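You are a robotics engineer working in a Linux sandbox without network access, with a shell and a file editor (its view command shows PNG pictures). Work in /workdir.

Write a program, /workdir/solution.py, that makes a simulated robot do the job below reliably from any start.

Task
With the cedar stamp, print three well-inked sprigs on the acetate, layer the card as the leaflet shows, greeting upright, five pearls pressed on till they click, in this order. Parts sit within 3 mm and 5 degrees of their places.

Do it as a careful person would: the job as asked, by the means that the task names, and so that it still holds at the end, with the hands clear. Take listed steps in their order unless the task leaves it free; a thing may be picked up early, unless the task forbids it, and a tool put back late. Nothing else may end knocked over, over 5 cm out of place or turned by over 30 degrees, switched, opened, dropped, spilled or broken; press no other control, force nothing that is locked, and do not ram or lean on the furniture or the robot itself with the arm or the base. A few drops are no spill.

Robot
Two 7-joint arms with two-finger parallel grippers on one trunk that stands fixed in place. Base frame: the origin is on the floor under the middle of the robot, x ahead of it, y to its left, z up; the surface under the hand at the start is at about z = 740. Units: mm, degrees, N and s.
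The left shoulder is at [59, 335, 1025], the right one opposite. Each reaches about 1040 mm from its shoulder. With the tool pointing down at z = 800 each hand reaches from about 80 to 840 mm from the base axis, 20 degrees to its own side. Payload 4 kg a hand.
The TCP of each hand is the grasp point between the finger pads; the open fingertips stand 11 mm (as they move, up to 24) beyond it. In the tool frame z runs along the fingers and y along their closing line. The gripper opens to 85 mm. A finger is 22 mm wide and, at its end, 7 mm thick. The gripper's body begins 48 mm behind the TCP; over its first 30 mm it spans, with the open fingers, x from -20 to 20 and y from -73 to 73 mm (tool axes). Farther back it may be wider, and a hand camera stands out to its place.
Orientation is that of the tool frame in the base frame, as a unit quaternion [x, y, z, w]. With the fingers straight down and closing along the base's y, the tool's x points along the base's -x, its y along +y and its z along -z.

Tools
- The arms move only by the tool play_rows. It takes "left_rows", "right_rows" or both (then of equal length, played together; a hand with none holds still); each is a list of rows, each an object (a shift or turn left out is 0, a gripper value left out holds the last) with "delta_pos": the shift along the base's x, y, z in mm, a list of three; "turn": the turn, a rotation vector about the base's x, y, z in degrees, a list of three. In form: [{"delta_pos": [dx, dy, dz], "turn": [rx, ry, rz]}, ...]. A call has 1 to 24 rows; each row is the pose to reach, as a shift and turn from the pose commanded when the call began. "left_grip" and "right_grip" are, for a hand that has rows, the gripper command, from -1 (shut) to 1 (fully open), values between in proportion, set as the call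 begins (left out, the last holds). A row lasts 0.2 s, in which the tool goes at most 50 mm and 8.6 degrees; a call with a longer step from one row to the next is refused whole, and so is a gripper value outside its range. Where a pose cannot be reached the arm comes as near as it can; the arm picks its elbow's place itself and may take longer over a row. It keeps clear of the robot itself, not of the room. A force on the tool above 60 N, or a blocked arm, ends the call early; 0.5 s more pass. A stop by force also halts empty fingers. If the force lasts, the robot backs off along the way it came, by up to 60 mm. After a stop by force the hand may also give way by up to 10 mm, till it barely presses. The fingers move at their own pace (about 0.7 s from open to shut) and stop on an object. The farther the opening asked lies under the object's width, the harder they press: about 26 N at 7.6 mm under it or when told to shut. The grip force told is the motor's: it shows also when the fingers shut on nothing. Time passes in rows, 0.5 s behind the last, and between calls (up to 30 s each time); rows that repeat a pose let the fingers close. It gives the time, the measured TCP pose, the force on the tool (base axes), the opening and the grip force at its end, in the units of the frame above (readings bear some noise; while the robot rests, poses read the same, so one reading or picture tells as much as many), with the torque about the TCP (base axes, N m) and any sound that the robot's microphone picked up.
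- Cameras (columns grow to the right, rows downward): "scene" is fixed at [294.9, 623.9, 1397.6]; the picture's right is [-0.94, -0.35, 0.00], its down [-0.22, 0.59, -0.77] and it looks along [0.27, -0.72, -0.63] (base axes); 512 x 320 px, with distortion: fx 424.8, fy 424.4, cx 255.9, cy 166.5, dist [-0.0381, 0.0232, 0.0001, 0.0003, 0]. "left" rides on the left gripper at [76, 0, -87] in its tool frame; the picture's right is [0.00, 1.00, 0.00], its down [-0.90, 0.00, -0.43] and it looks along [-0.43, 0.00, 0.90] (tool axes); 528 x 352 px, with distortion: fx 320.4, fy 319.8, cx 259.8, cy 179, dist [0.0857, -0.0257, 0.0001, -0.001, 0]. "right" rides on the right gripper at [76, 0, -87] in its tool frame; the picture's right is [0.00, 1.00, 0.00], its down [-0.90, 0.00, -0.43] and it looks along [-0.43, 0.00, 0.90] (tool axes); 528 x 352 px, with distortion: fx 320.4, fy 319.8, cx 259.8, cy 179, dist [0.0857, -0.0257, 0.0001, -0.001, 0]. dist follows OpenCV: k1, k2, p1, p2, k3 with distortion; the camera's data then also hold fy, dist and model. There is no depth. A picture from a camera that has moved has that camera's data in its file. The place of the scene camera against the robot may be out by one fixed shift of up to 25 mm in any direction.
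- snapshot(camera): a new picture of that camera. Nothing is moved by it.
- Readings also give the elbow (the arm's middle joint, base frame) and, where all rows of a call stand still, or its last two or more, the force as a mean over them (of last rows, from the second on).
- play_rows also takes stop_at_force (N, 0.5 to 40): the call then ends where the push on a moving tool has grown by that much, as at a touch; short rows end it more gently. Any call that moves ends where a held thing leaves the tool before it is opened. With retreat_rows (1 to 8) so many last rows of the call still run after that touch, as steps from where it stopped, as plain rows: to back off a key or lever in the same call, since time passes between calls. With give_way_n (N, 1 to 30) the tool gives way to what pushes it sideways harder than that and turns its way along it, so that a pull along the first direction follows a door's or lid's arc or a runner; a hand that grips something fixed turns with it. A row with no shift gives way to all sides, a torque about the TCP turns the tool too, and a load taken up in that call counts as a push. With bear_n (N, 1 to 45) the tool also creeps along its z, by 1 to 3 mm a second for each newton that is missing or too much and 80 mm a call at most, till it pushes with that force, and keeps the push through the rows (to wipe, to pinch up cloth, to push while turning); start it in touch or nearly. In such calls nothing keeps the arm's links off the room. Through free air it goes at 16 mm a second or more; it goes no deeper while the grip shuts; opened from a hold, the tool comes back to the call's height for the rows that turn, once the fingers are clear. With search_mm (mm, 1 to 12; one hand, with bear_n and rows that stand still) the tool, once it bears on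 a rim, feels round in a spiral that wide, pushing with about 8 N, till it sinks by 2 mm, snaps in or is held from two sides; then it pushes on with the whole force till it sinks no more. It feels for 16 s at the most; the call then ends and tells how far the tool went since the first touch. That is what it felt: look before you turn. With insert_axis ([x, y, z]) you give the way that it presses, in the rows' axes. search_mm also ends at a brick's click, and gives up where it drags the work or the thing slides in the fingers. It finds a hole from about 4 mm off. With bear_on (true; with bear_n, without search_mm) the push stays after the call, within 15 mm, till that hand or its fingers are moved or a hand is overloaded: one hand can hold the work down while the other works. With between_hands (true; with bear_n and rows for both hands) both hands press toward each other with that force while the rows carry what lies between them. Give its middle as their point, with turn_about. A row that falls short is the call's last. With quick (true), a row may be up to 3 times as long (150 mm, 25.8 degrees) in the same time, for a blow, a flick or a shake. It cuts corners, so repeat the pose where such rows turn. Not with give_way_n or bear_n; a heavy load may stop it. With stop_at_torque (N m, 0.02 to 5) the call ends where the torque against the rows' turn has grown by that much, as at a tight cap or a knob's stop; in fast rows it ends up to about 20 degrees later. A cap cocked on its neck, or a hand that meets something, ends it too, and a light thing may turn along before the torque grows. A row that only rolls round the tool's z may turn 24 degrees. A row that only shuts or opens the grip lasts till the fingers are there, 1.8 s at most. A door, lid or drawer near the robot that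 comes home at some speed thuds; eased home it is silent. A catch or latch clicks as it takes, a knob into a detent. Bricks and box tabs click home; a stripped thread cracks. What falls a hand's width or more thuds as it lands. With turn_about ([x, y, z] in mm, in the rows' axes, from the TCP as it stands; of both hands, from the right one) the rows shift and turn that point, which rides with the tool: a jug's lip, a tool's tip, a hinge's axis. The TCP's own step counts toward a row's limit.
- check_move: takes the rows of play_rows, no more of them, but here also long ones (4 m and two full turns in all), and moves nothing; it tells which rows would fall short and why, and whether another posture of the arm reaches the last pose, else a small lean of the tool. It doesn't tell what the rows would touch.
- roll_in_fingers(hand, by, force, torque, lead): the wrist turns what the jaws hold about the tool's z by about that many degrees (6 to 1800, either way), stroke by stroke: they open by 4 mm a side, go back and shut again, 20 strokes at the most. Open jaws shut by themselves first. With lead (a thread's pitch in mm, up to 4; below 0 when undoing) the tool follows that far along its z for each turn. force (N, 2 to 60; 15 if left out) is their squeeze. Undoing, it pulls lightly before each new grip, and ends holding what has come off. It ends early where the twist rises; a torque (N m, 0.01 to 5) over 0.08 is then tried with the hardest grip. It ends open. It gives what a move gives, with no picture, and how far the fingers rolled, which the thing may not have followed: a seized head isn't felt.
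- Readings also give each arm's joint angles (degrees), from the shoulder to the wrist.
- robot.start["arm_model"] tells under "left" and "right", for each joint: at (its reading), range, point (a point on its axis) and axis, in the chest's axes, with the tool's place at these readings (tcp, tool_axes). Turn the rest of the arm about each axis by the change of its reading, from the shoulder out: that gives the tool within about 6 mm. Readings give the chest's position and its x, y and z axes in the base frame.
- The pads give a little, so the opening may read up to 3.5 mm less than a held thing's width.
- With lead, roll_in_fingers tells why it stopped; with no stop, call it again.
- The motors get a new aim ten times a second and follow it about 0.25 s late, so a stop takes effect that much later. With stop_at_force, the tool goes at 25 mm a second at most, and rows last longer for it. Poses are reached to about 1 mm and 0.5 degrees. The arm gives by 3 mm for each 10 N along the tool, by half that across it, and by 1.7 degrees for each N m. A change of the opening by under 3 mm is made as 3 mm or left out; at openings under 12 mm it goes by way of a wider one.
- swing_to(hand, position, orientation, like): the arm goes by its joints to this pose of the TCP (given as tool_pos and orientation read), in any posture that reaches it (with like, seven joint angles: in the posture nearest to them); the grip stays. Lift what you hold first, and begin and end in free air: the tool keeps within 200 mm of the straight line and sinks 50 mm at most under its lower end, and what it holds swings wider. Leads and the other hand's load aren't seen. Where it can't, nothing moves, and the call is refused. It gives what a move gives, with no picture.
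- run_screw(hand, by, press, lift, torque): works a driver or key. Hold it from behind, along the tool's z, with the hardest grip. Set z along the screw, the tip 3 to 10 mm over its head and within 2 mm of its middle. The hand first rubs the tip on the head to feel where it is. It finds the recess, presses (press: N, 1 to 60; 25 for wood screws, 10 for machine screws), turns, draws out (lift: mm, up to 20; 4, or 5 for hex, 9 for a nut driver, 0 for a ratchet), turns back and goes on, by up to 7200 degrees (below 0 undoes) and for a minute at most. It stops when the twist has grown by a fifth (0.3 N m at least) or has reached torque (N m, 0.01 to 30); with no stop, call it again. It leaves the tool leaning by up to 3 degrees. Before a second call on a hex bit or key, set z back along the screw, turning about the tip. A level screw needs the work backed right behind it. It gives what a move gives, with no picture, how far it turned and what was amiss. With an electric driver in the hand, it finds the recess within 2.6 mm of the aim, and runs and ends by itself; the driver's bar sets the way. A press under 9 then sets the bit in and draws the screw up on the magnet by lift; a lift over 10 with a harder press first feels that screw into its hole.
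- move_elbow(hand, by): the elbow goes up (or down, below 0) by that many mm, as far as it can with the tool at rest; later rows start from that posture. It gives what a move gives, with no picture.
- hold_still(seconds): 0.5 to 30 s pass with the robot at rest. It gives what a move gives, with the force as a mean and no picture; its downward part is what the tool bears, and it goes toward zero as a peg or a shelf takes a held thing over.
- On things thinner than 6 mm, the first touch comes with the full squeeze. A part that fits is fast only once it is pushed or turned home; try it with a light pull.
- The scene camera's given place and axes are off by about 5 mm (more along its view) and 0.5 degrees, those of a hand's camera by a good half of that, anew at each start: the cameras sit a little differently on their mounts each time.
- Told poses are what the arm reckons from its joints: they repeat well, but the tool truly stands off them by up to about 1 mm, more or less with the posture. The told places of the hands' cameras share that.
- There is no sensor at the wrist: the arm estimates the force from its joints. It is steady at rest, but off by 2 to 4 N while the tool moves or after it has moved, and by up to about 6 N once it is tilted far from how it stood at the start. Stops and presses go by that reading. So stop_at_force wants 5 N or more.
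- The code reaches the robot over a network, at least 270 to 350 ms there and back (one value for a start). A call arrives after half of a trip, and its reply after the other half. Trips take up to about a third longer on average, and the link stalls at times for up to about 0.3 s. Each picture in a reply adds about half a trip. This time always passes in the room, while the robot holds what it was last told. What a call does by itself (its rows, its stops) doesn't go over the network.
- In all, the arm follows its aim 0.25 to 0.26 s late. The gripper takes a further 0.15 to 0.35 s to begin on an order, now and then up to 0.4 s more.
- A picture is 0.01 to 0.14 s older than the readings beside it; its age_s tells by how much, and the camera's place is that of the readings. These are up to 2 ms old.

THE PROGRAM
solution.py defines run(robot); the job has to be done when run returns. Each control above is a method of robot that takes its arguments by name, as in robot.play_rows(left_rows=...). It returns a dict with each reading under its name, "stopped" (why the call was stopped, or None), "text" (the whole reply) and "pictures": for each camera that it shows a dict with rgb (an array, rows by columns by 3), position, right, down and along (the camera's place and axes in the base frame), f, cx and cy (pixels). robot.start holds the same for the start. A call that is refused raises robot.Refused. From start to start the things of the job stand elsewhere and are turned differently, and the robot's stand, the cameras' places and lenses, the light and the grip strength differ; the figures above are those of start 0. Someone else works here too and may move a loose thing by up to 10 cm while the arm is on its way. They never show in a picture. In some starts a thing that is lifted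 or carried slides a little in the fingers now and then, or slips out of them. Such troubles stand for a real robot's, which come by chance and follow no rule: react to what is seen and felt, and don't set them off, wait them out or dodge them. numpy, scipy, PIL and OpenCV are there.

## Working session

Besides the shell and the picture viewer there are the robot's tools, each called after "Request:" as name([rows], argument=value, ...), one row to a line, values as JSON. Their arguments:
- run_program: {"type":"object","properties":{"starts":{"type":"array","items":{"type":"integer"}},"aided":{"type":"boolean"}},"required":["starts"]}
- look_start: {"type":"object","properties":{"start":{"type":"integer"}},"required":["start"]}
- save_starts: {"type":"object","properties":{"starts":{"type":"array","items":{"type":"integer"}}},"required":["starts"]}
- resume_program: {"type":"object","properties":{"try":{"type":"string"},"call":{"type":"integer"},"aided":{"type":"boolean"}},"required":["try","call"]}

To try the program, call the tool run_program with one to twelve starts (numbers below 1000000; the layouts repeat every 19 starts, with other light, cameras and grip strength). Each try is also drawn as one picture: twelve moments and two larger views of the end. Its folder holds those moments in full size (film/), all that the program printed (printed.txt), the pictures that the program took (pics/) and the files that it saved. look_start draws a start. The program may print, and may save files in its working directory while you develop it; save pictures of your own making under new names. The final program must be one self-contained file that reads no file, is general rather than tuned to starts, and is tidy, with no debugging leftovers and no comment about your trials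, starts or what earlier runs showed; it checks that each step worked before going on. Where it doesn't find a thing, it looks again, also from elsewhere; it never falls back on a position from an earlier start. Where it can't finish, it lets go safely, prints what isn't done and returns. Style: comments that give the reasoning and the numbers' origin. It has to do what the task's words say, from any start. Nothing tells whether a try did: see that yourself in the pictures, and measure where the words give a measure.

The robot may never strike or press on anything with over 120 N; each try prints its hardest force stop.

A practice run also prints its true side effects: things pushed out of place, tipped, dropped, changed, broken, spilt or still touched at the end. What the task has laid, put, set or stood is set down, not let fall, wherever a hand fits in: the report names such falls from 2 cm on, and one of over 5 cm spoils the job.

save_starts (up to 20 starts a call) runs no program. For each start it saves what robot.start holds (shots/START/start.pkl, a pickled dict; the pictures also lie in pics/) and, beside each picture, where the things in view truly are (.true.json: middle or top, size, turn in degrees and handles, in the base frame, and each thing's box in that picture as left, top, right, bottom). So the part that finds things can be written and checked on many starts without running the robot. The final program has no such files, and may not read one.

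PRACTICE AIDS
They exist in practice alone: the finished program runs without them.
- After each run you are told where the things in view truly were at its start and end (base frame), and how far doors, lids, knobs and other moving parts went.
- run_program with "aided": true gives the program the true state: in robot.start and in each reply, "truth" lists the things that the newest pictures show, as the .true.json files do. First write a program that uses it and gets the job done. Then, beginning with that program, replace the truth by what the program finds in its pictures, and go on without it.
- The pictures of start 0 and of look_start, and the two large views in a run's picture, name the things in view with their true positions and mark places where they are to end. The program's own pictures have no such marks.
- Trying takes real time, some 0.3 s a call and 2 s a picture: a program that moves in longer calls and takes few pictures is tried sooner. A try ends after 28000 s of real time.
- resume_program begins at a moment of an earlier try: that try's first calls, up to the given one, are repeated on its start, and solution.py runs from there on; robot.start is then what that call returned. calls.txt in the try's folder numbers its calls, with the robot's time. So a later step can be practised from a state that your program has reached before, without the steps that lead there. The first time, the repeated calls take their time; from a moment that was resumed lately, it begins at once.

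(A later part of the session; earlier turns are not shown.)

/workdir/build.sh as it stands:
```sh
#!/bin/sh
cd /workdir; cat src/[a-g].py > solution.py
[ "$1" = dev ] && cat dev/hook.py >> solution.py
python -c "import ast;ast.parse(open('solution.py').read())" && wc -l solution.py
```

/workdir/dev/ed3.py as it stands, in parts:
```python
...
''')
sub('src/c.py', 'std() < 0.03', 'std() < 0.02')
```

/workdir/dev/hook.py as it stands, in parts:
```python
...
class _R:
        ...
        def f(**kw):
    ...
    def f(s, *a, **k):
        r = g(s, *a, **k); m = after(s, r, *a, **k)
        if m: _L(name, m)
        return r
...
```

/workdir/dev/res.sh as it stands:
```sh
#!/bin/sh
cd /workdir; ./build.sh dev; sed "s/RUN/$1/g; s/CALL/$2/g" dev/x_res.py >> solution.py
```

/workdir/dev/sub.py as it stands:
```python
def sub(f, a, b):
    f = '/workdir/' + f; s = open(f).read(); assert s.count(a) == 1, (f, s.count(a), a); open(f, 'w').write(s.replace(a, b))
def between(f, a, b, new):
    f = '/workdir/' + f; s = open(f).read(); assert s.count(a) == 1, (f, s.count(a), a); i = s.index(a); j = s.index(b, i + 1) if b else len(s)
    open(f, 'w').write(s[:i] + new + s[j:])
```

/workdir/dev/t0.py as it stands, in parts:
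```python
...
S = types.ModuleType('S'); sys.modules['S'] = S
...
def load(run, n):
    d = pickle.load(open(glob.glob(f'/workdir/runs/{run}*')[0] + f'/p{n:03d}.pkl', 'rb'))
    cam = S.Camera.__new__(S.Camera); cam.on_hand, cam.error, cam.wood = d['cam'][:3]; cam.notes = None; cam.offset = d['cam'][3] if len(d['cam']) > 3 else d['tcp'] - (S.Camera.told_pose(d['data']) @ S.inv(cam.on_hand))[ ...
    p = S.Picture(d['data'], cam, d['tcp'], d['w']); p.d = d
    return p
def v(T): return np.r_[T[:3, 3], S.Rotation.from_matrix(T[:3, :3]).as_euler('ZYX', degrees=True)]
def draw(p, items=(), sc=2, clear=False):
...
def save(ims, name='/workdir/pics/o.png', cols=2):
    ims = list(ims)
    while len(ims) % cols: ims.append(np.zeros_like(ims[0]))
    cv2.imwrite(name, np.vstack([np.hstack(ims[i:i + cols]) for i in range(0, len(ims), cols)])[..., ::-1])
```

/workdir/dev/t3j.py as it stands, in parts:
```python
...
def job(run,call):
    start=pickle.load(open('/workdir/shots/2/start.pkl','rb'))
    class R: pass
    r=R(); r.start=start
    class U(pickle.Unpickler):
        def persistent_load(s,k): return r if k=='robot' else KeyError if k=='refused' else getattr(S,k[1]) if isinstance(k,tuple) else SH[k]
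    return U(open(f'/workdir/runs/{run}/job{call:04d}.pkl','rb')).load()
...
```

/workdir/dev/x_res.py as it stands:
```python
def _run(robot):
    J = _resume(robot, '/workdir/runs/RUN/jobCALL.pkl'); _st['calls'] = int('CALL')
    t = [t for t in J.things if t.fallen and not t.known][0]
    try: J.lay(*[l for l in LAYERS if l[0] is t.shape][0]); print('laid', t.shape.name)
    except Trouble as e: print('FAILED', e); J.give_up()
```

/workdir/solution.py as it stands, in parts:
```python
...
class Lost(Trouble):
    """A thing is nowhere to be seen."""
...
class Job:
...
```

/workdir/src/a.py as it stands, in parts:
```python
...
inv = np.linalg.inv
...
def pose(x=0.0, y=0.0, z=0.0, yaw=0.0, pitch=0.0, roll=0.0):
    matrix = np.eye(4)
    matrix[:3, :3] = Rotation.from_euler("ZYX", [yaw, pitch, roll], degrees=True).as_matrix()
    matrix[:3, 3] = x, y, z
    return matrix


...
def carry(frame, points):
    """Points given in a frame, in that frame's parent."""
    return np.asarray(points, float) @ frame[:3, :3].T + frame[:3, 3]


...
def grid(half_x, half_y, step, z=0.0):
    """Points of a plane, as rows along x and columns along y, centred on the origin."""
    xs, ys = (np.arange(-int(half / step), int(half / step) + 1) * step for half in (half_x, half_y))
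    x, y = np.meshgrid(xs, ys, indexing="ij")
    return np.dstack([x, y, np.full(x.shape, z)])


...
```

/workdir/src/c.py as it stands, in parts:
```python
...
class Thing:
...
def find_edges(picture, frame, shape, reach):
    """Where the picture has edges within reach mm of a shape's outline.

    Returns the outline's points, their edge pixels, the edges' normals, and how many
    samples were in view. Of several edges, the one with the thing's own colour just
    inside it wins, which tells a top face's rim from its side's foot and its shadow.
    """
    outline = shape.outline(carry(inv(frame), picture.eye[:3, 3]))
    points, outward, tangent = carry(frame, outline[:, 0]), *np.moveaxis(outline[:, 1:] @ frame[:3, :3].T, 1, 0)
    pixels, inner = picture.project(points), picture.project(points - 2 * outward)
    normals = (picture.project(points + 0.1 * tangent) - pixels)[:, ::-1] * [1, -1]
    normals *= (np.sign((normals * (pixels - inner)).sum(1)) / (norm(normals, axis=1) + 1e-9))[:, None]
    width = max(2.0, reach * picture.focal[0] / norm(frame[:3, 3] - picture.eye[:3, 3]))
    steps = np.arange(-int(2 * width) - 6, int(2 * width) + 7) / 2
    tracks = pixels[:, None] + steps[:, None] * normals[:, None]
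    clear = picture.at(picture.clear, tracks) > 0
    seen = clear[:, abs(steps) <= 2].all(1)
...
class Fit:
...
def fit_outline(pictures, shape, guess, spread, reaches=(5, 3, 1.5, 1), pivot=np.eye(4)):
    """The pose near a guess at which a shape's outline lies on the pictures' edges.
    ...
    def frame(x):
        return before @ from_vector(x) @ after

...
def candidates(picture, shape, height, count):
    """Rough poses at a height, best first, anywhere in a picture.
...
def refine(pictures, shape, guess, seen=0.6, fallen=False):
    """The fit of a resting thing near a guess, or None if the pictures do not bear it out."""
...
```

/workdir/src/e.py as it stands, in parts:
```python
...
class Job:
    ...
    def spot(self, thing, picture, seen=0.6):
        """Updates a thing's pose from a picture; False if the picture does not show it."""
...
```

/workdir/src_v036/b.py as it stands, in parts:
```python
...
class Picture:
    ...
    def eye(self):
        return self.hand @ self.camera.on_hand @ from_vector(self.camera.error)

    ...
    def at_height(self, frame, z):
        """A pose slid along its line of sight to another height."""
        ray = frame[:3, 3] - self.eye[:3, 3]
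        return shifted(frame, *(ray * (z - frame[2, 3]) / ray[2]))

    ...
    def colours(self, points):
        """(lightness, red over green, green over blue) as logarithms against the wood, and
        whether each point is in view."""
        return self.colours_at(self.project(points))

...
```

Request:
resume_program(try="036_start3", call=72, aided=true)

```text
start 3: the program ran to its end; ended at 429 s after 98 calls; force stops 0; side effects: none; picture: runs/038_start3/film.png
truly, at the start (base frame, mm): cedar stamp middle [670.0, 315.0, 758.0], turned -90.0 degrees; framed acetate window middle [540.0, 260.0, 750.0], turned -90.0 degrees; red ribbon band middle [660.0, -140.0, 757.0], turned -90.0 degrees; green spacer band middle [738.0, -140.0, 757.0], turned -90.0 degrees; gold card frame middle [540.0, -140.0, 757.0], turned -90.0 degrees; cream greeting band middle [495.0, 60.0, 757.0], turned -90.0 degrees; white holly band middle [742.0, 60.0, 761.0], turned -90.0 degrees; large red pearl middle [740.0, 190.0, 754.0], turned -90.0 degrees; large red pearl middle [675.0, 190.0, 754.0], turned -90.0 degrees; large red pearl middle [740.0, 248.0, 754.0], turned -90.0 degrees; large red pearl middle [675.0, 248.0, 754.0], turned -90.0 degrees; large red pearl middle [740.0, 306.0, 754.0], turned -90.0 degrees; green ink pad middle [565.0, 440.0, 748.0], turned -90.0 degrees; music paper card back middle [620.0, 60.0, 764.0], turned -90.0 degrees; card project board middle [620.0, 60.0, 755.0], turned -90.0 degrees; red napkin middle [564.0, -395.0, 757.0], its own corners [[630.0, -298.0, 745.0], [587.0, -364.0, 740.0], [487.0, -490.0, 741.0], [609.0, -383.0, 778.0]], 28% lying open
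truly, at the end (base frame, mm): cedar stamp middle [671.0, 316.0, 758.0], turned -88.0 degrees; framed acetate window middle [540.0, 260.0, 750.0], turned -90.0 degrees; red ribbon band middle [660.0, -140.0, 757.0], turned -90.0 degrees; green spacer band middle [699.0, 2.0, 761.0], turned -94.0 degrees; gold card frame middle [540.0, -140.0, 757.0], turned -90.0 degrees; cream greeting band middle [495.0, 60.0, 757.0], turned -90.0 degrees; white holly band middle [742.0, 60.0, 761.0], turned -90.0 degrees; large red pearl middle [740.0, 190.0, 754.0], turned -90.0 degrees; large red pearl middle [675.0, 190.0, 754.0], turned -90.0 degrees; large red pearl middle [740.0, 248.0, 754.0], turned -90.0 degrees; large red pearl middle [675.0, 248.0, 754.0], turned -90.0 degrees; large red pearl middle [740.0, 306.0, 754.0], turned -90.0 degrees; red napkin middle [564.0, -395.0, 757.0], its own corners [[630.0, -298.0, 745.0], [587.0, -364.0, 740.0], [487.0, -490.0, 741.0], [609.0, -383.0, 778.0]], 28% lying open; green ink pad middle [565.0, 440.0, 748.0], turned -90.0 degrees; folded cream t-shirt middle [773.0, -393.0, 771.0], turned -89.0 degrees; folded cream t-shirt middle [767.0, -388.0, 750.0], turned -91.0 degrees
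FAILED the green band is nowhere to be seen
```

```bash
cd /workdir; head -60 runs/038_start3/dev.log | cut -c1-230; cd dev; cat > sh.py <<'E'
from t0 import *
run=sys.argv[1]; sc=float(sys.argv[2])
save([draw(load(run,int(n)),sc=sc) for n in sys.argv[3:]],cols=2 if sc>0.9 else 3)
E
python sh.py 038_start3 1.2 1 2 3 4 5 6
```

```text
[73 t162]   . r 1  [671.8, 54.8, 847.1] F [-1.6, -0.7, 0.4] w 47.2 0.0 J7 64.4 
[74 t164]   . r 5 {'right_grip': 1.0} [619.1, -50.6, 925.2] F [-0.8, 1.0, 0.8] w 85.0 0.0 J7 65.7 
[75 t164] look 1 right
[75 t164] spot green band True [690.77  -1.18 757.95   2.41  36.45   5.38] m0.68 s0.61 TRUE [691.0, 2.0, 759.0] y-2.0 t46 z[746.0, 771.0]
[75 t164] search SEARCHED green band
[76 t170]   . r 4 {'right_grip': -0.07194250563705917} [689.9, -14.1, 825.9] F [-0.4, 0.8, 1.0] w 39.2 0.1 J7 70.9 
[77 t170] look 2 right
[77 t170] spot green band False [690.77  -1.18 757.95   2.41  36.45   5.38] m0.50 s0.65 TRUE [691.0, 2.0, 759.0] y-2.0 t46 z[746.0, 771.0]
[78 t184]   . r 1  [689.9, -14.1, 845.4] F [-0.6, 0.4, 0.1] w 39.2 0.1 J7 70.3 
[79 t186]   . r 4 {'right_grip': 1.0} [619.8, -50.5, 926.3] F [-2.1, 1.8, -0.6] w 85.0 0.0 J7 65.2 
[80 t186] look 3 right
[80 t186] spot green band True [687.29   3.91 771.4    1.51  38.38   4.18] m0.66 s0.63 TRUE [691.0, 2.0, 759.0] y-2.0 t46 z[746.0, 771.0]
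[80 t186] search SEARCHED green band
[81 t192]   . r 4 {'right_grip': -0.10128773312936401} [685.2, 0.2, 838.3] F [-1.2, 1.1, 0.1] w 38.5 0.1 J7 68.2 
[82 t192] look 4 right
[82 t192] spot green band True [691.31   2.3  760.53  -2.43  37.83  -0.42] m0.50 s1.00 TRUE [691.0, 2.0, 759.0] y-2.0 t46 z[746.0, 771.0]
[83 t197]   . r 1 {'right_grip': -0.10128773312936401} [688.9, -0.6, 829.0] F [-1.9, 0.9, 1.7] w 38.5 0.1 J7 65.4 
[84 t197] look 5 right
[84 t197] spot green band False [691.31   2.3  760.53  -2.43  37.83  -0.42] m0.58 s0.61 TRUE [691.0, 2.0, 759.0] y-2.0 t46 z[746.0, 771.0]
[85 t210]   . r 1  [689.0, -0.8, 844.8] F [-1.6, 1.5, -2.1] w 38.5 0.1 J7 65.1 
[86 t213]   . r 4 {'right_grip': 1.0} [619.5, -50.4, 926.4] F [-2.2, -0.1, 1.0] w 85.0 0.0 J7 65.3 
[87 t213] look 6 right
[87 t213] spot green band True [694.1    0.4  754.96  -1.65  45.94   0.49] m0.98 s0.63 TRUE [691.0, 2.0, 759.0] y-2.0 t46 z[746.0, 771.0]
[87 t213] search SEARCHED green band
[88 t218]   . r 4 {'right_grip': -0.1353238272581373} [691.5, -34.7, 825.2] F [-1.7, 2.0, 0.1] w 36.8 0.1 J7 69.2 
[89 t219]   . r 1 {'right_grip': -0.1353238272581373} [691.4, -34.7, 821.9] F [0.1, 1.3, 0.3] w 36.8 0.1 J7 69.3 
[90 t219] look 7 right
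[90 t219] spot green band True [693.09   1.77 759.43  -2.09  46.68   0.08] m0.98 s0.77 TRUE [691.0, 2.0, 759.0] y-2.0 t46 z[746.0, 771.0]
[91 t223]   . r 12 {'stop_at_force': 6} [690.1, -33.7, 788.5] F [-2.9, 0.6, 3.7] w 36.8 0.0 J7 69.4 
[92 t223] look 8 right
[92 t223] look_closer green band True [693.09   1.73 759.37  -1.98  46.8    0.23] m0.98 s0.73 TRUE [691.0, 2.0, 759.0] y-2.0 t46 z[746.0, 771.0]
[93 t225]   . r 3 {'stop_at_force': 6} [690.4, -33.9, 782.4] F [-2.8, 1.9, 0.9] w 36.8 0.1 J7 69.5 
[94 t227]   . r 8 {'stop_at_force': 6} [690.6, -33.5, 771.2] F [-2.7, 2.2, -0.1] w 36.8 0.0 J7 69.1 
[95 t229]   . r 1 {'right_grip': -0.5147355919640197} [690.7, -33.5, 771.5] F [-3.6, 0.9, 0.7] w 20.6 0.0 J7 69.3 
[96 t230]   . r 1 {'right_grip': -0.1353238272581373} [690.7, -33.5, 771.4] F [-3.6, 1.0, 0.7] w 36.8 0.1 J7 69.3 
[96 t230] close_on => False
[97 t232]   . r 4  [690.1, -33.7, 826.4] F [-1.7, 0.0, 0.7] w 36.8 0.0 J7 68.1 
[98 t238]   . r 22 {'right_grip': -0.1353238272581373} [692.5, 14.8, 826.0] F [-1.2, 1.4, 0.1] w 36.8 0.1 J7 -95.6 
[99 t239]   . r 2 {'right_grip': -0.1353238272581373} [692.2, 17.0, 826.1] F [-2.6, 0.9, 0.1] w 36.8 0.0 J7 -110.1 
[100 t239] look 9 right
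[100 t239] spot green band False [693.09   1.73 759.37  -1.98  46.8    0.23] m0.59 s0.70 TRUE [699.0, 2.0, 761.0] y-4.0 t90 z[746.0, 776.0]
[101 t241]   . r 1  [692.5, 17.4, 845.3] F [-0.7, 1.1, -2.2] w 36.8 0.0 J7 -111.0 
[102 t246]   . r 22 {'right_grip': 1.0} [628.3, -41.8, 917.7] F [-2.1, 1.8, 0.1] w 85.0 0.0 J7 43.7 
[103 t248]   . r 3 {'right_grip': 1.0} [619.4, -50.7, 925.3] F [-2.2, 0.9, 0.3] w 85.0 0.1 J7 64.1 
[104 t248] look 10 right
[105 t251]   . r 9  [450.4, -408.2, 1000.3] F [-0.9, 0.9, 0.7] w 85.0 0.0 J7 103.0 
[106 t255]   . l 12 {'left_grip': 1.0} [620.1, 59.4, 925.2] F [0.5, 0.8, -1.4] w 85.0 0.0 J7 60.8 
[107 t255] look 11 left
[108 t259]   . l 9  [450.2, 409.7, 1000.9] F [0.6, -0.5, -0.5] w 85.0 0.1 J7 100.3 
[109 t262]   . r 9 {'right_grip': 1.0} [618.7, -162.6, 926.4] F [-2.4, 0.0, 0.9] w 85.0 0.1 J7 74.1 
[110 t262] look 12 right
[111 t266]   . r 7  [451.9, -408.4, 999.2] F [-1.3, 3.0, 0.7] w 85.0 0.0 J7 102.9 
[112 t268]   . l 9 {'left_grip': 1.0} [619.6, 169.7, 924.8] F [0.0, -1.2, -1.9] w 85.0 0.0 J7 70.9 
[113 t268] look 13 left
[114 t271]   . l 7  [449.8, 410.1, 1001.2] F [1.3, -0.5, -2.7] w 85.0 0.1 J7 100.3 
[115 t274]   . r 7 {'right_grip': 1.0} [618.3, -271.5, 927.0] F [-1.6, 2.0, -0.3] w 85.0 0.0 J7 85.2 
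[116 t274] look 14 right
[117 t277]   . r 6  [450.8, -408.9, 998.7] F [-1.9, 1.4, 1.1] w 85.0 0.1 J7 102.6 
[118 t280]   . l 7 {'left_grip': 1.0} [619.1, 281.0, 925.9] F [-1.1, 1.1, -1.6] w 85.0 0.0 J7 82.3 
[119 t280] look 15 left
```

View /workdir/pics/o.png

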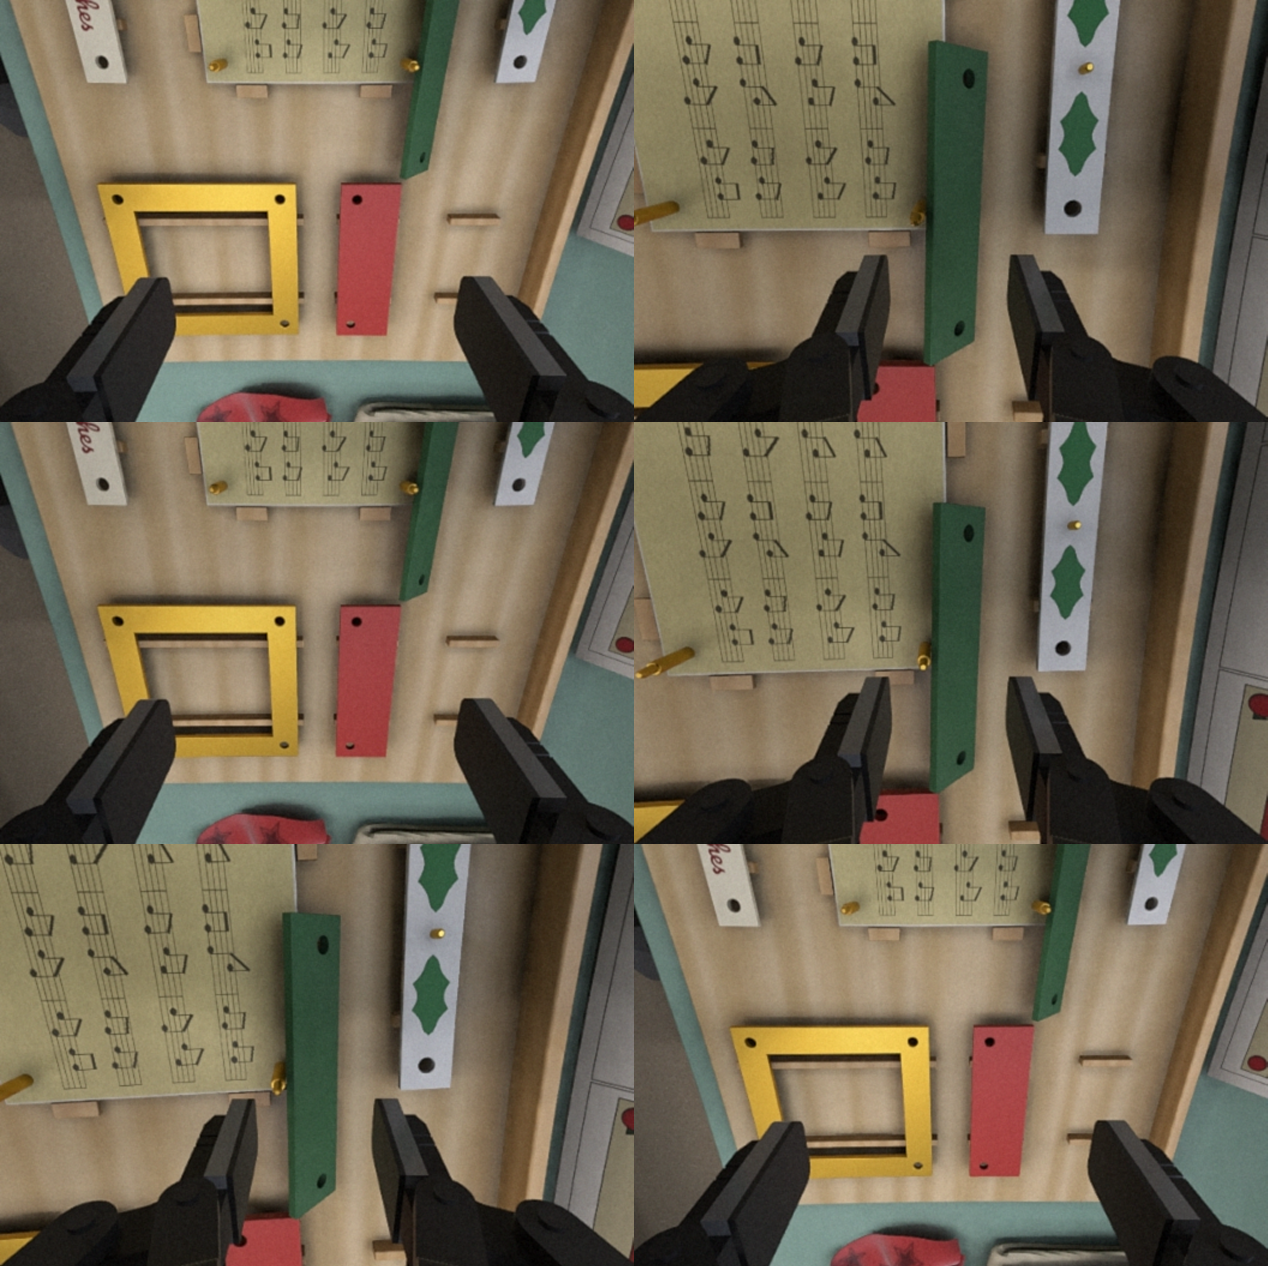

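```bash
cd /workdir/dev; cat > x_res2.py <<'E'
_lay0 = Job.search
def _quick(s, th):
    if th.shape.marks and not _st.get('skipped'):
        _st['skipped'] = 1; raise Lost('skipped')
    return _lay0(s, th)
Job.search = _quick
E
./res.sh 036_start0 0246; cat x_res2.py >> ../solution.py
```

```text
1794 solution.py
```

Request:
resume_program(try="036_start0", call=246, aided=true)

```text
start 0: the program ran to its end; ended at 582 s after 77 calls; force stops 0; side effects: none; picture: runs/039_start0/film.png
truly, at the start (base frame, mm): cedar stamp middle [670.0, 165.0, 758.0], turned -90.0 degrees; framed acetate window middle [540.0, 110.0, 750.0], turned -90.0 degrees; red ribbon band middle [660.0, -290.0, 757.0], turned -90.0 degrees; green spacer band middle [738.0, -290.0, 757.0], turned -90.0 degrees; gold card frame middle [540.0, -290.0, 757.0], turned -90.0 degrees; cream greeting band middle [495.0, -90.0, 757.0], turned -90.0 degrees; white holly band middle [742.0, -90.0, 761.0], turned -90.0 degrees; large red pearl middle [740.0, 40.0, 754.0], turned -90.0 degrees; large red pearl middle [675.0, 40.0, 754.0], turned -90.0 degrees; large red pearl middle [740.0, 98.0, 754.0], turned -90.0 degrees; large red pearl middle [675.0, 98.0, 754.0], turned -90.0 degrees; large red pearl middle [720.0, 294.0, 748.0], turned 62.0 degrees; music paper card back middle [620.0, -90.0, 764.0], turned -90.0 degrees; card project board middle [620.0, -90.0, 755.0], turned -90.0 degrees; green ink pad middle [565.0, 290.0, 748.0], turned -90.0 degrees
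truly, at the end (base frame, mm): cedar stamp middle [669.0, 165.0, 758.0], turned -89.0 degrees; framed acetate window middle [619.0, -91.0, 760.0], turned -90.0 degrees; red ribbon band middle [573.0, -91.0, 753.0], turned -90.0 degrees; green spacer band middle [671.0, -90.0, 753.0], turned -90.0 degrees; gold card frame middle [619.0, -91.0, 767.0], turned -90.0 degrees; cream greeting band middle [495.0, -90.0, 757.0], turned -90.0 degrees; white holly band middle [676.0, -90.0, 775.0], turned -89.0 degrees; large red pearl middle [740.0, 40.0, 754.0], turned -90.0 degrees; large red pearl middle [675.0, 40.0, 754.0], turned -90.0 degrees; large red pearl middle [740.0, 98.0, 754.0], turned -90.0 degrees; large red pearl middle [675.0, 98.0, 754.0], turned -90.0 degrees; large red pearl middle [720.0, 294.0, 748.0], turned 62.0 degrees; card project board middle [620.0, -90.0, 755.0], turned -90.0 degrees; music paper card back middle [619.0, -90.0, 764.0], turned -90.0 degrees; card leaflet middle [931.0, -132.0, 873.0], turned -90.0 degrees; green ink pad middle [565.0, 290.0, 748.0], turned -90.0 degrees
laid holly band
```

```bash
cd /workdir; head -90 runs/039_start0/dev.log | cut -c1-230
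```

```text
[247 t431]   . r 1  [676.1, -92.7, 846.5] F [-1.4, 0.3, -0.5] w 40.1 0.2 J7 70.5 
[248 t433]   . r 3 {'right_grip': 1.0} [620.6, -89.9, 926.2] F [-0.8, -0.7, -0.2] w 85.3 0.1 J7 63.3 
[249 t433] look 1 right
[249 t433] spot blank band True [712.56 -90.94 758.54  -0.41  -5.12   1.94] m0.76 s1.00 TRUE [717.0, -91.0, 751.0] y-1.0 t142 z[740.0, 763.0]
[249 t433] search SEARCHED blank band
[250 t438]   . r 4 {'right_grip': -0.3411764705882353} [711.3, -92.4, 832.7] F [-0.3, -0.2, 1.0] w 27.5 0.1 J7 66.4 
[251 t438] look 2 right
[251 t438] spot blank band True [714.12 -91.1  756.6   -1.02 -28.18   0.14] m0.81 s1.00 TRUE [717.0, -91.0, 751.0] y-1.0 t142 z[740.0, 763.0]
[252 t440]   . r 4 {'right_grip': -0.36662154618724496} [717.0, -51.4, 829.5] F [-1.6, 0.2, 0.0] w 27.9 0.0 J7 76.1 
[253 t440] look 3 right
[253 t440] spot blank band True [714.16 -90.67 756.66  -1.97 -28.52   2.41] m0.87 s0.62 TRUE [717.0, -91.0, 751.0] y-1.0 t142 z[740.0, 763.0]
[254 t448]   . r 22 {'right_grip': -1.0} [711.2, -157.8, 825.7] F [-0.9, 1.3, 0.7] w 0.0 21.2 J7 -74.7 
[255 t449]   . r 3 {'right_grip': -1.0} [711.2, -172.4, 826.9] F [-0.4, 0.6, 0.4] w 0.0 21.0 J7 -95.3 
[256 t450]   . r 1 {'right_grip': -1.0} [711.8, -173.4, 800.6] F [-0.7, 0.3, 0.4] w 0.0 20.6 J7 -95.0 
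[257 t455]   . r 20 {'stop_at_force': 6} [710.3, -172.8, 771.4] F [0.7, 0.5, 0.8] w 0.0 20.9 J7 -94.3 
[258 t458]   . r 10 {'stop_at_force': 12} [713.3, -143.4, 770.7] F [-0.6, -1.0, 0.6] w 0.0 20.8 J7 -97.2 
[259 t460]   . r 4  [713.0, -143.5, 826.0] F [-0.3, 0.9, 2.1] w 0.0 20.7 J7 -98.1 
[259 t460] push_clear PUSH True 21.2 [715.01 -65.68 755.57  -1.97 -28.52   2.41]
[260 t465]   . r 22 {'right_grip': -0.3521046553222178} [714.9, -78.6, 828.5] F [-1.2, -0.1, -0.4] w 27.9 0.0 J7 49.8 
[261 t467]   . r 3 {'right_grip': -0.3521046553222178} [714.7, -69.9, 828.1] F [-0.8, 0.1, 0.6] w 27.9 0.1 J7 69.2 
[262 t467] look 4 right
[262 t467] spot blank band True [715.15 -64.76 757.54  -2.25 -30.21   0.94] m0.79 s1.00 TRUE [718.0, -65.0, 751.0] y-2.0 t142 z[740.0, 763.0]
[263 t471]   . r 13 {'stop_at_force': 6} [713.9, -68.7, 790.5] F [-0.9, 0.5, 2.2] w 27.9 0.1 J7 67.4 
[264 t471] look 5 right
[264 t471] look_closer blank band True [715.18 -64.87 757.37  -2.17 -30.52   0.74] m0.77 s1.00 TRUE [718.0, -65.0, 751.0] y-2.0 t142 z[740.0, 763.0]
[265 t473]   . r 2 {'stop_at_force': 6} [714.3, -68.1, 785.5] F [0.0, 0.1, 1.8] w 27.9 0.2 J7 67.0 
[266 t475]   . r 7 {'stop_at_force': 6} [714.1, -68.3, 775.3] F [-0.5, 0.8, 2.1] w 27.9 0.1 J7 67.1 
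[267 t477]   . r 1 {'right_grip': -0.616879203273694} [714.4, -68.6, 777.0] F [0.1, 0.0, 2.1] w 17.3 2.1 J7 67.4 
[268 t478]   . r 1 {'right_grip': -0.3521046553222178} [713.9, -67.9, 775.5] F [-1.7, -0.5, 2.0] w 27.5 0.1 J7 67.3 
[268 t478] close_on => False
[269 t480]   . r 4  [714.3, -68.2, 829.3] F [-0.8, 0.0, -0.2] w 27.5 0.1 J7 67.0 
[270 t482]   . r 3 {'right_grip': -0.3416232740852102} [713.3, -41.5, 831.7] F [-1.9, 0.6, 0.9] w 27.9 0.0 J7 54.8 
[271 t482] look 6 right
[271 t482] spot blank band True [714.63 -63.16 759.74  -2.69 -34.09   2.13] m0.80 s0.89 TRUE [718.0, -65.0, 751.0] y-2.0 t142 z[740.0, 763.0]
[272 t486]   . r 13 {'stop_at_force': 6} [710.6, -40.9, 794.2] F [-1.0, -0.4, 1.6] w 27.9 0.0 J7 50.7 
[273 t486] look 7 right
[273 t486] look_closer blank band True [714.84 -64.38 756.93  -1.96 -33.9    0.57] m0.83 s0.91 TRUE [718.0, -65.0, 751.0] y-2.0 t142 z[740.0, 763.0]
[274 t488]   . r 3 {'stop_at_force': 6} [712.0, -40.9, 785.7] F [-1.0, -0.5, 0.7] w 27.5 0.0 J7 51.0 
[275 t490]   . r 7 {'stop_at_force': 6} [712.1, -40.9, 776.2] F [0.8, 0.2, 2.1] w 27.5 0.0 J7 50.7 
[276 t492]   . r 1 {'right_grip': -0.6063978220366865} [711.1, -41.1, 774.9] F [-0.6, -0.4, 2.6] w 21.8 12.0 J7 50.4 
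[276 t492] close_on => True
[277 t493]   . r 3  [712.1, -40.7, 787.6] F [0.6, 0.0, -0.2] w 21.8 12.0 J7 50.8 
[277 t493] pick blank band right cost 10.6 open 27.981010851378567 hold [ 20.63  -0.11 -21.29  87.09 -19.59   8.25] sq 12.0 goal 
[278 t495]   . r 5  [711.7, -41.3, 906.9] F [-0.9, -0.1, -0.6] w 21.8 12.0 J7 54.7 
[279 t499]   . r 13  [470.4, 0.7, 1000.7] F [-2.3, 1.4, 1.0] w 21.8 12.2 J7 124.0 
[280 t503]   . l 13 {'left_grip': 0.10588235294117654} [470.7, 95.3, 961.7] F [2.4, 0.4, -2.8] w 46.9 0.0 J7 162.6 
[281 t508]   . l 21 {'stop_at_force': 6} [469.4, 34.3, 961.5] F [4.5, 0.5, -1.7] w 46.9 0.0 J7 165.5 
[282 t510]   . l 1 {'left_grip': -0.6341863126573586} [470.2, 34.6, 961.7] F [3.3, 0.9, -1.8] w 22.1 15.5 J7 165.3 
[283 t512]   . r 1 {'right_grip': 0.10588235294117654} [470.5, 0.3, 1000.8] F [-2.0, 0.3, 1.0] w 47.3 0.0 J7 124.0 
[284 t513]   . r 2  [470.6, -59.4, 1008.7] F [-2.7, 1.8, 0.6] w 47.3 0.0 J7 122.7 
[285 t516]   . r 11  [449.4, -409.6, 1000.4] F [-1.5, 1.1, 0.5] w 47.3 0.0 J7 87.7 
[286 t519]   . l 12  [542.3, 125.2, 810.2] F [1.3, 0.2, -0.8] w 22.1 15.3 J7 82.7 
[287 t520]   . l 1  [540.5, 124.8, 784.2] F [0.5, -1.1, 0.8] w 22.1 15.2 J7 83.5 
[288 t525]   . l 22 {'stop_at_force': 6} [540.2, 125.6, 770.4] F [2.0, 0.1, 1.3] w 22.1 15.6 J7 83.7 ["stopped in row 18 (left hand): the force on the tool changed by as much as was asked; the commanded pose now lies on the row's 
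[289 t526]   . l 1 {'left_grip': -0.17647058823529416} [541.1, 126.0, 770.5] F [1.9, -0.2, 0.2] w 34.7 0.0 J7 84.2 
[290 t528]   . l 4  [540.8, 125.1, 825.0] F [0.6, 0.8, -1.1] w 34.7 0.0 J7 82.0 
[290 t528] put_down PUT DOWN [ 542.51  109.73  758.04 -179.96  -19.76    0.33]
[290 t528] turn_over TURNED [ 542.51  109.73  758.04 -179.96  -19.76    0.33] TRUE [538.0, 111.0, 752.0] y180.0 t0 z[746.0, 758.0]
[291 t529]   . l 1  [540.3, 125.8, 846.8] F [1.0, 0.4, 0.9] w 34.7 0.0 J7 81.2 
[292 t531]   . l 4 {'left_grip': 1.0} [621.2, 130.1, 925.3] F [1.2, -0.6, -2.1] w 85.3 0.1 J7 80.3 
[293 t531] look 8 left
[293 t531] spot holly band True [538.41 111.35 748.95 179.64   2.84   0.2 ] m1.00 s1.00 TRUE [538.0, 111.0, 752.0] y180.0 t0 z[746.0, 758.0]
[293 t531] search SEARCHED holly band
[294 t535]   . l 8  [450.9, 409.1, 1000.1] F [0.9, 0.1, 1.1] w 85.3 0.2 J7 110.3 
[295 t540]   . r 16 {'right_grip': -0.17647058823529416} [538.0, 111.6, 826.1] F [-2.3, -0.1, 0.6] w 35.4 0.0 J7 30.6 
[296 t542]   . r 1 {'right_grip': -0.17647058823529416} [537.6, 111.3, 823.5] F [-0.7, 0.2, 1.0] w 35.4 0.0 J7 31.0 
[297 t542] look 9 right
[297 t542] spot holly band True [537.58 110.77 749.27 179.54  -0.59   0.46] m1.00 s1.00 TRUE [538.0, 111.0, 752.0] y180.0 t0 z[746.0, 758.0]
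[298 t546]   . r 13 {'stop_at_force': 6} [537.2, 111.0, 784.1] F [0.0, -1.3, 1.2] w 35.4 0.0 J7 31.8 
[299 t546] look 10 right
[299 t546] look_closer holly band True [537.62 110.78 749.42 179.55   0.     0.  ] m1.00 s1.00 TRUE [538.0, 111.0, 752.0] y180.0 t0 z[746.0, 758.0]
[300 t548]   . r 2 {'stop_at_force': 6} [537.3, 110.7, 780.5] F [-0.2, 0.1, 1.8] w 35.4 0.2 J7 32.0 
[301 t550]   . r 7 {'stop_at_force': 6} [538.1, 111.4, 770.6] F [-1.0, 0.9, 2.9] w 35.4 0.1 J7 32.0 
[302 t552]   . r 1 {'right_grip': -0.6059510185397116} [538.1, 111.4, 770.6] F [-0.8, 1.4, 2.0] w 22.4 15.2 J7 32.0 
[302 t552] close_on => True
[303 t554]   . r 3  [538.7, 111.3, 783.1] F [-0.9, 0.4, 0.3] w 22.4 15.4 J7 32.3 
[303 t554] pick holly band right cost 0.0 open 35.0 hold [  0.68  -0.48 -21.18 -90.04   0.     0.16] sq 15.4 goal [675.61 -90.2  772.62   0.01   0.    -0.01]
[304 t555]   . r 1  [538.0, 110.5, 814.1] F [-0.8, 0.3, 0.1] w 22.4 14.7 J7 32.9 
[305 t560]   . r 22  [664.3, -73.6, 816.0] F [-1.1, 1.0, 0.8] w 22.4 15.3 J7 -96.7 
[306 t561]   . r 2  [674.9, -89.7, 815.3] F [-1.1, -0.1, 0.7] w 22.4 15.7 J7 -108.6 
[307 t562]   . r 1  [674.6, -92.4, 812.7] F [-0.8, 0.0, 1.0] w 22.4 15.4 J7 -108.6 
[308 t562] look 11 right
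[308 t562] measure_hold holly band True [  0.74   0.12 -20.81 -90.12  -0.1    0.56] m0.96 s0.76 n31 at [674.5  -91.25 792.24  -0.14] TRUE [675.0, -92.0, 795.0] y0.0 t1 z[789.0, 801.0]
[308 t562] track_card True [618.66 -90.21 750.84   0.24   0.01   0.  ] m0.45 s0.36 TRUE [619.0, -90.0, 764.0] y0.0 t0 z[746.0, 782.0]
[309 t564]   . r 1 {'stop_at_force': 6} [674.9, -90.3, 810.5] F [-0.6, -1.7, 0.8] w 22.4 14.6 J7 -108.6 
[310 t567]   . r 10 {'stop_at_force': 6} [675.0, -90.0, 801.5] F [-0.8, -0.1, 2.1] w 22.4 14.9 J7 -108.5 
[311 t568]   . r 1 {'stop_at_force': 6} [675.1, -89.9, 801.6] F [-0.8, 0.0, 2.1] w 22.4 15.4 J7 -108.5 
[312 t569]   . r 1 {'stop_at_force': 6} [675.5, -91.0, 801.4] F [-1.5, 0.3, 1.8] w 22.4 15.9 J7 -108.4 
[313 t570]   . r 1 {'stop_at_force': 6} [673.7, -90.9, 801.2] F [-1.2, -0.4, 1.3] w 22.4 15.5 J7 -108.9 
[314 t571]   . r 1 {'stop_at_force': 6} [675.6, -90.2, 801.2] F [-0.1, 0.3, -0.7] w 22.4 15.1 J7 -108.8 
```

View /workdir/runs/039_start0/film.png

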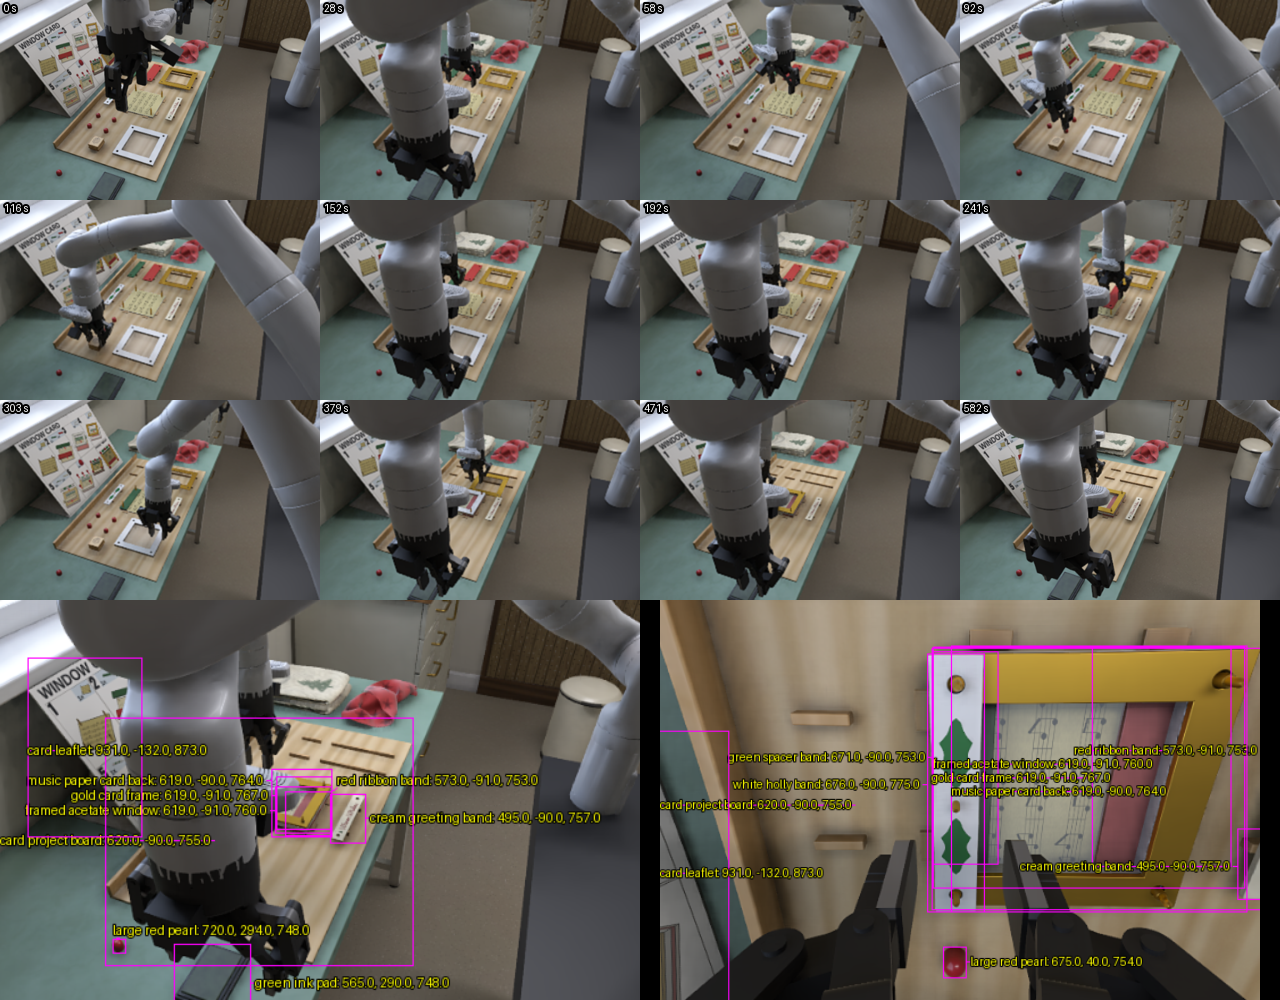

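```bash
cd /workdir/dev; cat > w4.py <<'E'
from t3j import *
cases=[('036_start3',72,'038_start3',range(1,9),S.GREEN_BAND),('036_start6',71,'036_start6',range(18,21),S.GREEN_BAND),('036_start0',246,'039_start0',range(1,8),S.BLANK),('036_start9',257,'036_start9',[55],S.BLANK)]
for jr,call,run,ns,shape in cases:
    J=job(jr,call); band=[t for t in J.things if t.fallen and not t.known][0]; f0=band.frame
    for n in ns:
        p=load(run,n); th=S.Thing(shape,f0,fallen=True); t0=time.time()
        ok=J.spot(th,p,0.45); f=S.refine([p],shape,th.frame,0.3,True) if ok else None
        print(run,n,ok,v(th.frame),f and f'{f.match:.2f}',f'{time.time()-t0:.1f}s',[(t['centre'],t['yaw'],t['tilt']) for t in p.d['truth'] if band.shape.name[:5] in t['name'] and 'band' in t['name']])
E
python w4.py; cat > ed5.py <<'E'
from sub import *
sub('src/c.py', '''    outline = shape.outline(carry(inv(frame), picture.eye[:3, 3]))
''', '''    eye = carry(inv(frame), picture.eye[:3, 3])
    outline = shape.outline(eye)
    if shape.holes:  # the upper side of a leaning layer is lit like its top, so the far rim is what shows
        lit = (outline[:, 1] @ frame[2, :3] > 0.35) & (((eye - outline[:, 0]) * outline[:, 1]).sum(1) > 0)
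        outline[lit, 0, 2] -= shape.thick
''')
E
python ed5.py; echo; python w4.py
```

```text
038_start3 1 True [690.77  -1.18 757.95   2.41  36.45   5.38] 0.81 2.9s [([691.0, 2.0, 759.0], -92.0, 46)]
038_start3 2 False [691.84   1.91 794.58  -0.06   0.    -0.  ] None 25.1s [([691.0, 2.0, 759.0], -92.0, 46)]
038_start3 3 True [687.29   3.91 771.4    1.51  38.38   4.18] 0.83 5.5s [([691.0, 2.0, 759.0], -92.0, 46)]
038_start3 4 True [691.31   2.3  760.53  -2.43  37.83  -0.42] None 6.1s [([691.0, 2.0, 759.0], -92.0, 46)]
038_start3 5 False [691.84   1.91 794.58  -0.06   0.    -0.  ] None 14.3s [([691.0, 2.0, 759.0], -92.0, 46)]
038_start3 6 True [694.1    0.4  754.96  -1.65  45.94   0.49] 1.00 4.7s [([691.0, 2.0, 759.0], -92.0, 46)]
038_start3 7 True [690.92  23.58 761.26 177.72  36.48  -0.27] 0.74 8.6s [([691.0, 2.0, 759.0], -92.0, 46)]
038_start3 8 True [694.01  22.28 768.14  -1.97  50.14   0.22] 0.78 6.3s [([691.0, 2.0, 759.0], -92.0, 46)]
036_start6 18 True [693.89 -43.08 756.3   -1.86  44.97  -0.19] 1.00 2.6s [([691.0, -44.0, 758.0], -92.0, 46)]
036_start6 19 True [695.09 -46.32 755.58  -1.95  45.04  -0.17] 1.00 3.4s [([691.0, -44.0, 758.0], -92.0, 46)]
036_start6 20 True [692.7  -43.82 761.74  -2.64  38.12  -2.18] 0.77 4.9s [([691.0, -44.0, 758.0], -92.0, 46)]
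039_start0 1 True [712.56 -90.94 758.54  -0.41  -5.12   1.94] 0.91 1.8s [([717.0, -91.0, 751.0], -91.0, 142)]
039_start0 2 True [713.93 -91.1  758.3   -1.79 -32.18   1.73] 0.82 1.1s [([717.0, -91.0, 751.0], -91.0, 142)]
039_start0 3 False [682.68 -90.14 794.67  -0.08   0.     0.  ] None 0.1s [([717.0, -91.0, 751.0], -91.0, 142)]
039_start0 4 True [715.2  -64.59 756.88  -1.89 -28.5    0.15] 0.79 1.1s [([718.0, -65.0, 751.0], -92.0, 142)]
039_start0 5 True [713.78 -65.78 771.15  -1.85 -40.69  -0.  ] 0.75 1.1s [([718.0, -65.0, 751.0], -92.0, 142)]
039_start0 6 True [714.72 -63.61 758.81  -2.46 -33.04   1.58] 0.80 1.2s [([718.0, -65.0, 751.0], -92.0, 142)]
039_start0 7 False [682.68 -90.14 794.67  -0.08   0.     0.  ] None 9.4s [([718.0, -65.0, 751.0], -92.0, 142)]
036_start9 55 True [707.67 -92.57 755.77  -1.49 -35.75   0.65] 0.97 3.5s [([710.0, -91.0, 751.0], -91.0, 142)]

038_start3 1 True [ 684.63    3.15  775.45 -174.11  -34.98   -9.47] None 6.1s [([691.0, 2.0, 759.0], -92.0, 46)]
038_start3 2 False [691.84   1.91 794.58  -0.06   0.    -0.  ] None 25.8s [([691.0, 2.0, 759.0], -92.0, 46)]
038_start3 3 True [686.58  -2.87 764.94   7.25  28.43  12.29] 0.73 5.2s [([691.0, 2.0, 759.0], -92.0, 46)]
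038_start3 4 False [691.84   1.91 794.58  -0.06   0.    -0.  ] None 27.4s [([691.0, 2.0, 759.0], -92.0, 46)]
038_start3 5 False [691.84   1.91 794.58  -0.06   0.    -0.  ] None 24.1s [([691.0, 2.0, 759.0], -92.0, 46)]
038_start3 6 True [694.64   0.14 753.81  -2.13  46.44   0.01] 0.92 4.6s [([691.0, 2.0, 759.0], -92.0, 46)]
038_start3 7 False [691.84   1.91 794.58  -0.06   0.    -0.  ] None 18.2s [([691.0, 2.0, 759.0], -92.0, 46)]
038_start3 8 True [694.76  17.28 775.74 177.78 -57.4    0.12] 0.77 6.0s [([691.0, 2.0, 759.0], -92.0, 46)]
036_start6 18 True [694.54 -42.79 754.96  -1.33  45.63   0.36] 0.92 5.1s [([691.0, -44.0, 758.0], -92.0, 46)]
036_start6 19 True [695.48 -46.4  754.87  -2.58  45.55  -0.79] 0.92 6.0s [([691.0, -44.0, 758.0], -92.0, 46)]
036_start6 20 True [693.74 -44.67 760.79  -1.74  46.31   0.16] 0.97 1.0s [([691.0, -44.0, 758.0], -92.0, 46)]
039_start0 1 True [712.56 -90.94 758.54  -0.41  -5.12   1.94] 0.91 1.2s [([717.0, -91.0, 751.0], -91.0, 142)]
039_start0 2 True [713.16 -91.16 755.28  -0.49 -37.6   -0.89] 0.97 0.7s [([717.0, -91.0, 751.0], -91.0, 142)]
039_start0 3 False [682.68 -90.14 794.67  -0.08   0.     0.  ] None 0.1s [([717.0, -91.0, 751.0], -91.0, 142)]
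039_start0 4 True [714.15 -64.48 755.85  -1.51 -37.69  -0.58] 0.99 0.8s [([718.0, -65.0, 751.0], -92.0, 142)]
039_start0 5 True [714.3  -64.73 755.89  -1.59 -37.79  -0.47] 0.98 1.0s [([718.0, -65.0, 751.0], -92.0, 142)]
039_start0 6 True [714.23 -65.38 754.44  -1.25 -37.22  -1.  ] 0.96 1.1s [([718.0, -65.0, 751.0], -92.0, 142)]
039_start0 7 False [682.68 -90.14 794.67  -0.08   0.     0.  ] None 8.2s [([718.0, -65.0, 751.0], -92.0, 142)]
036_start9 55 True [707.61 -92.6  753.85  -0.76 -39.6   -1.41] 0.94 3.2s [([710.0, -91.0, 751.0], -91.0, 142)]
```

```bash
cd /workdir/dev; cat > w5.py <<'E'
from t3j import *
J=job('036_start3',72); T=S.pose(693,1.7,759.8,-2,46.5); ims=[]
for n in (1,2,4,5,7,8):
    p=load('038_start3',n); sh=S.GREEN_BAND
    c=S.candidates(p,sh,754,6); f=S.fit_outline([p],sh,T,[8,8,10,8,8,5])
    col,seen=p.colours(S.carry(T,S.grid(12,50,2)))
    print(n,[v(p.at_height(x,760))[:4] for x in c],'| true fit',v(f.frame),f'{f.match:.2f} {f.seen:.2f}',np.median(col[seen],0))
    ims.append(draw(p,[(sh,f.frame,(255,255,0))]+[(sh,x,(255,0,255)) for x in c[:1]],sc=1.2))
save(ims)
E
python w5.py
```

```text
1 [array([686.08,  -2.1 , 760.  ,   0.  ]), array([689.99, -33.35, 760.  ,   6.  ])] | true fit [693.62   1.45 756.67  -2.    47.2    0.21] 0.91 0.63 [-0.62 -0.52  0.08]
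2 [array([690.03,   3.25, 760.  ,   0.  ]), array([688.1 , -27.61, 760.  , 174.  ]), array([691.96,  34.12, 760.  , 174.  ]), array([695.82,  64.98, 760.  , 174.  ]), array([686.17, -58.48, 760.  , 174.  ])] | true fit [693.27   2.04 759.32  -2.19  47.34  -0.08] 0.94 1.00 [-0.81 -0.53  0.08]
4 [array([689.07,   1.86, 760.  ,   0.  ]), array([687.14, -29.07, 760.  , 174.  ]), array([692.94,  32.8 , 760.  , 174.  ]), array([694.87,  63.73, 760.  , 174.  ]), array([685.2, -60. , 760. , 174. ])] | true fit [693.31   2.08 758.97  -2.53  47.61  -0.51] 0.94 1.00 [-0.73 -0.53  0.08]
5 [array([690.65,   1.69, 760.  ,   0.  ]), array([688.72, -29.16, 760.  , 174.  ]), array([692.58,  32.54, 760.  ,   0.  ]), array([694.51,  63.39, 760.  , 174.  ]), array([686.79, -60.01, 760.  , 174.  ])] | true fit [693.14   2.   759.29  -2.22  47.68  -0.09] 0.94 1.00 [-0.68 -0.52  0.08]
7 [array([689.64,  -5.84, 760.  ,   0.  ]), array([691.57,  24.97, 760.  ,   0.  ]), array([691.57, -36.65, 760.  ,   0.  ]), array([695.42,  55.78, 760.  , 174.  ])] | true fit [693.31   1.77 759.38  -1.94  47.59   0.22] 0.95 0.77 [-0.78 -0.53  0.08]
8 [array([688.38,  -8.35, 760.  , 177.  ]), array([694.09,  22.13, 760.  ,   0.  ]), array([690.28, -38.84, 760.  ,   0.  ])] | true fit [693.21   0.55 757.8   -1.75  46.94   0.52] 0.96 0.69 [-0.9  -0.54  0.08]
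```

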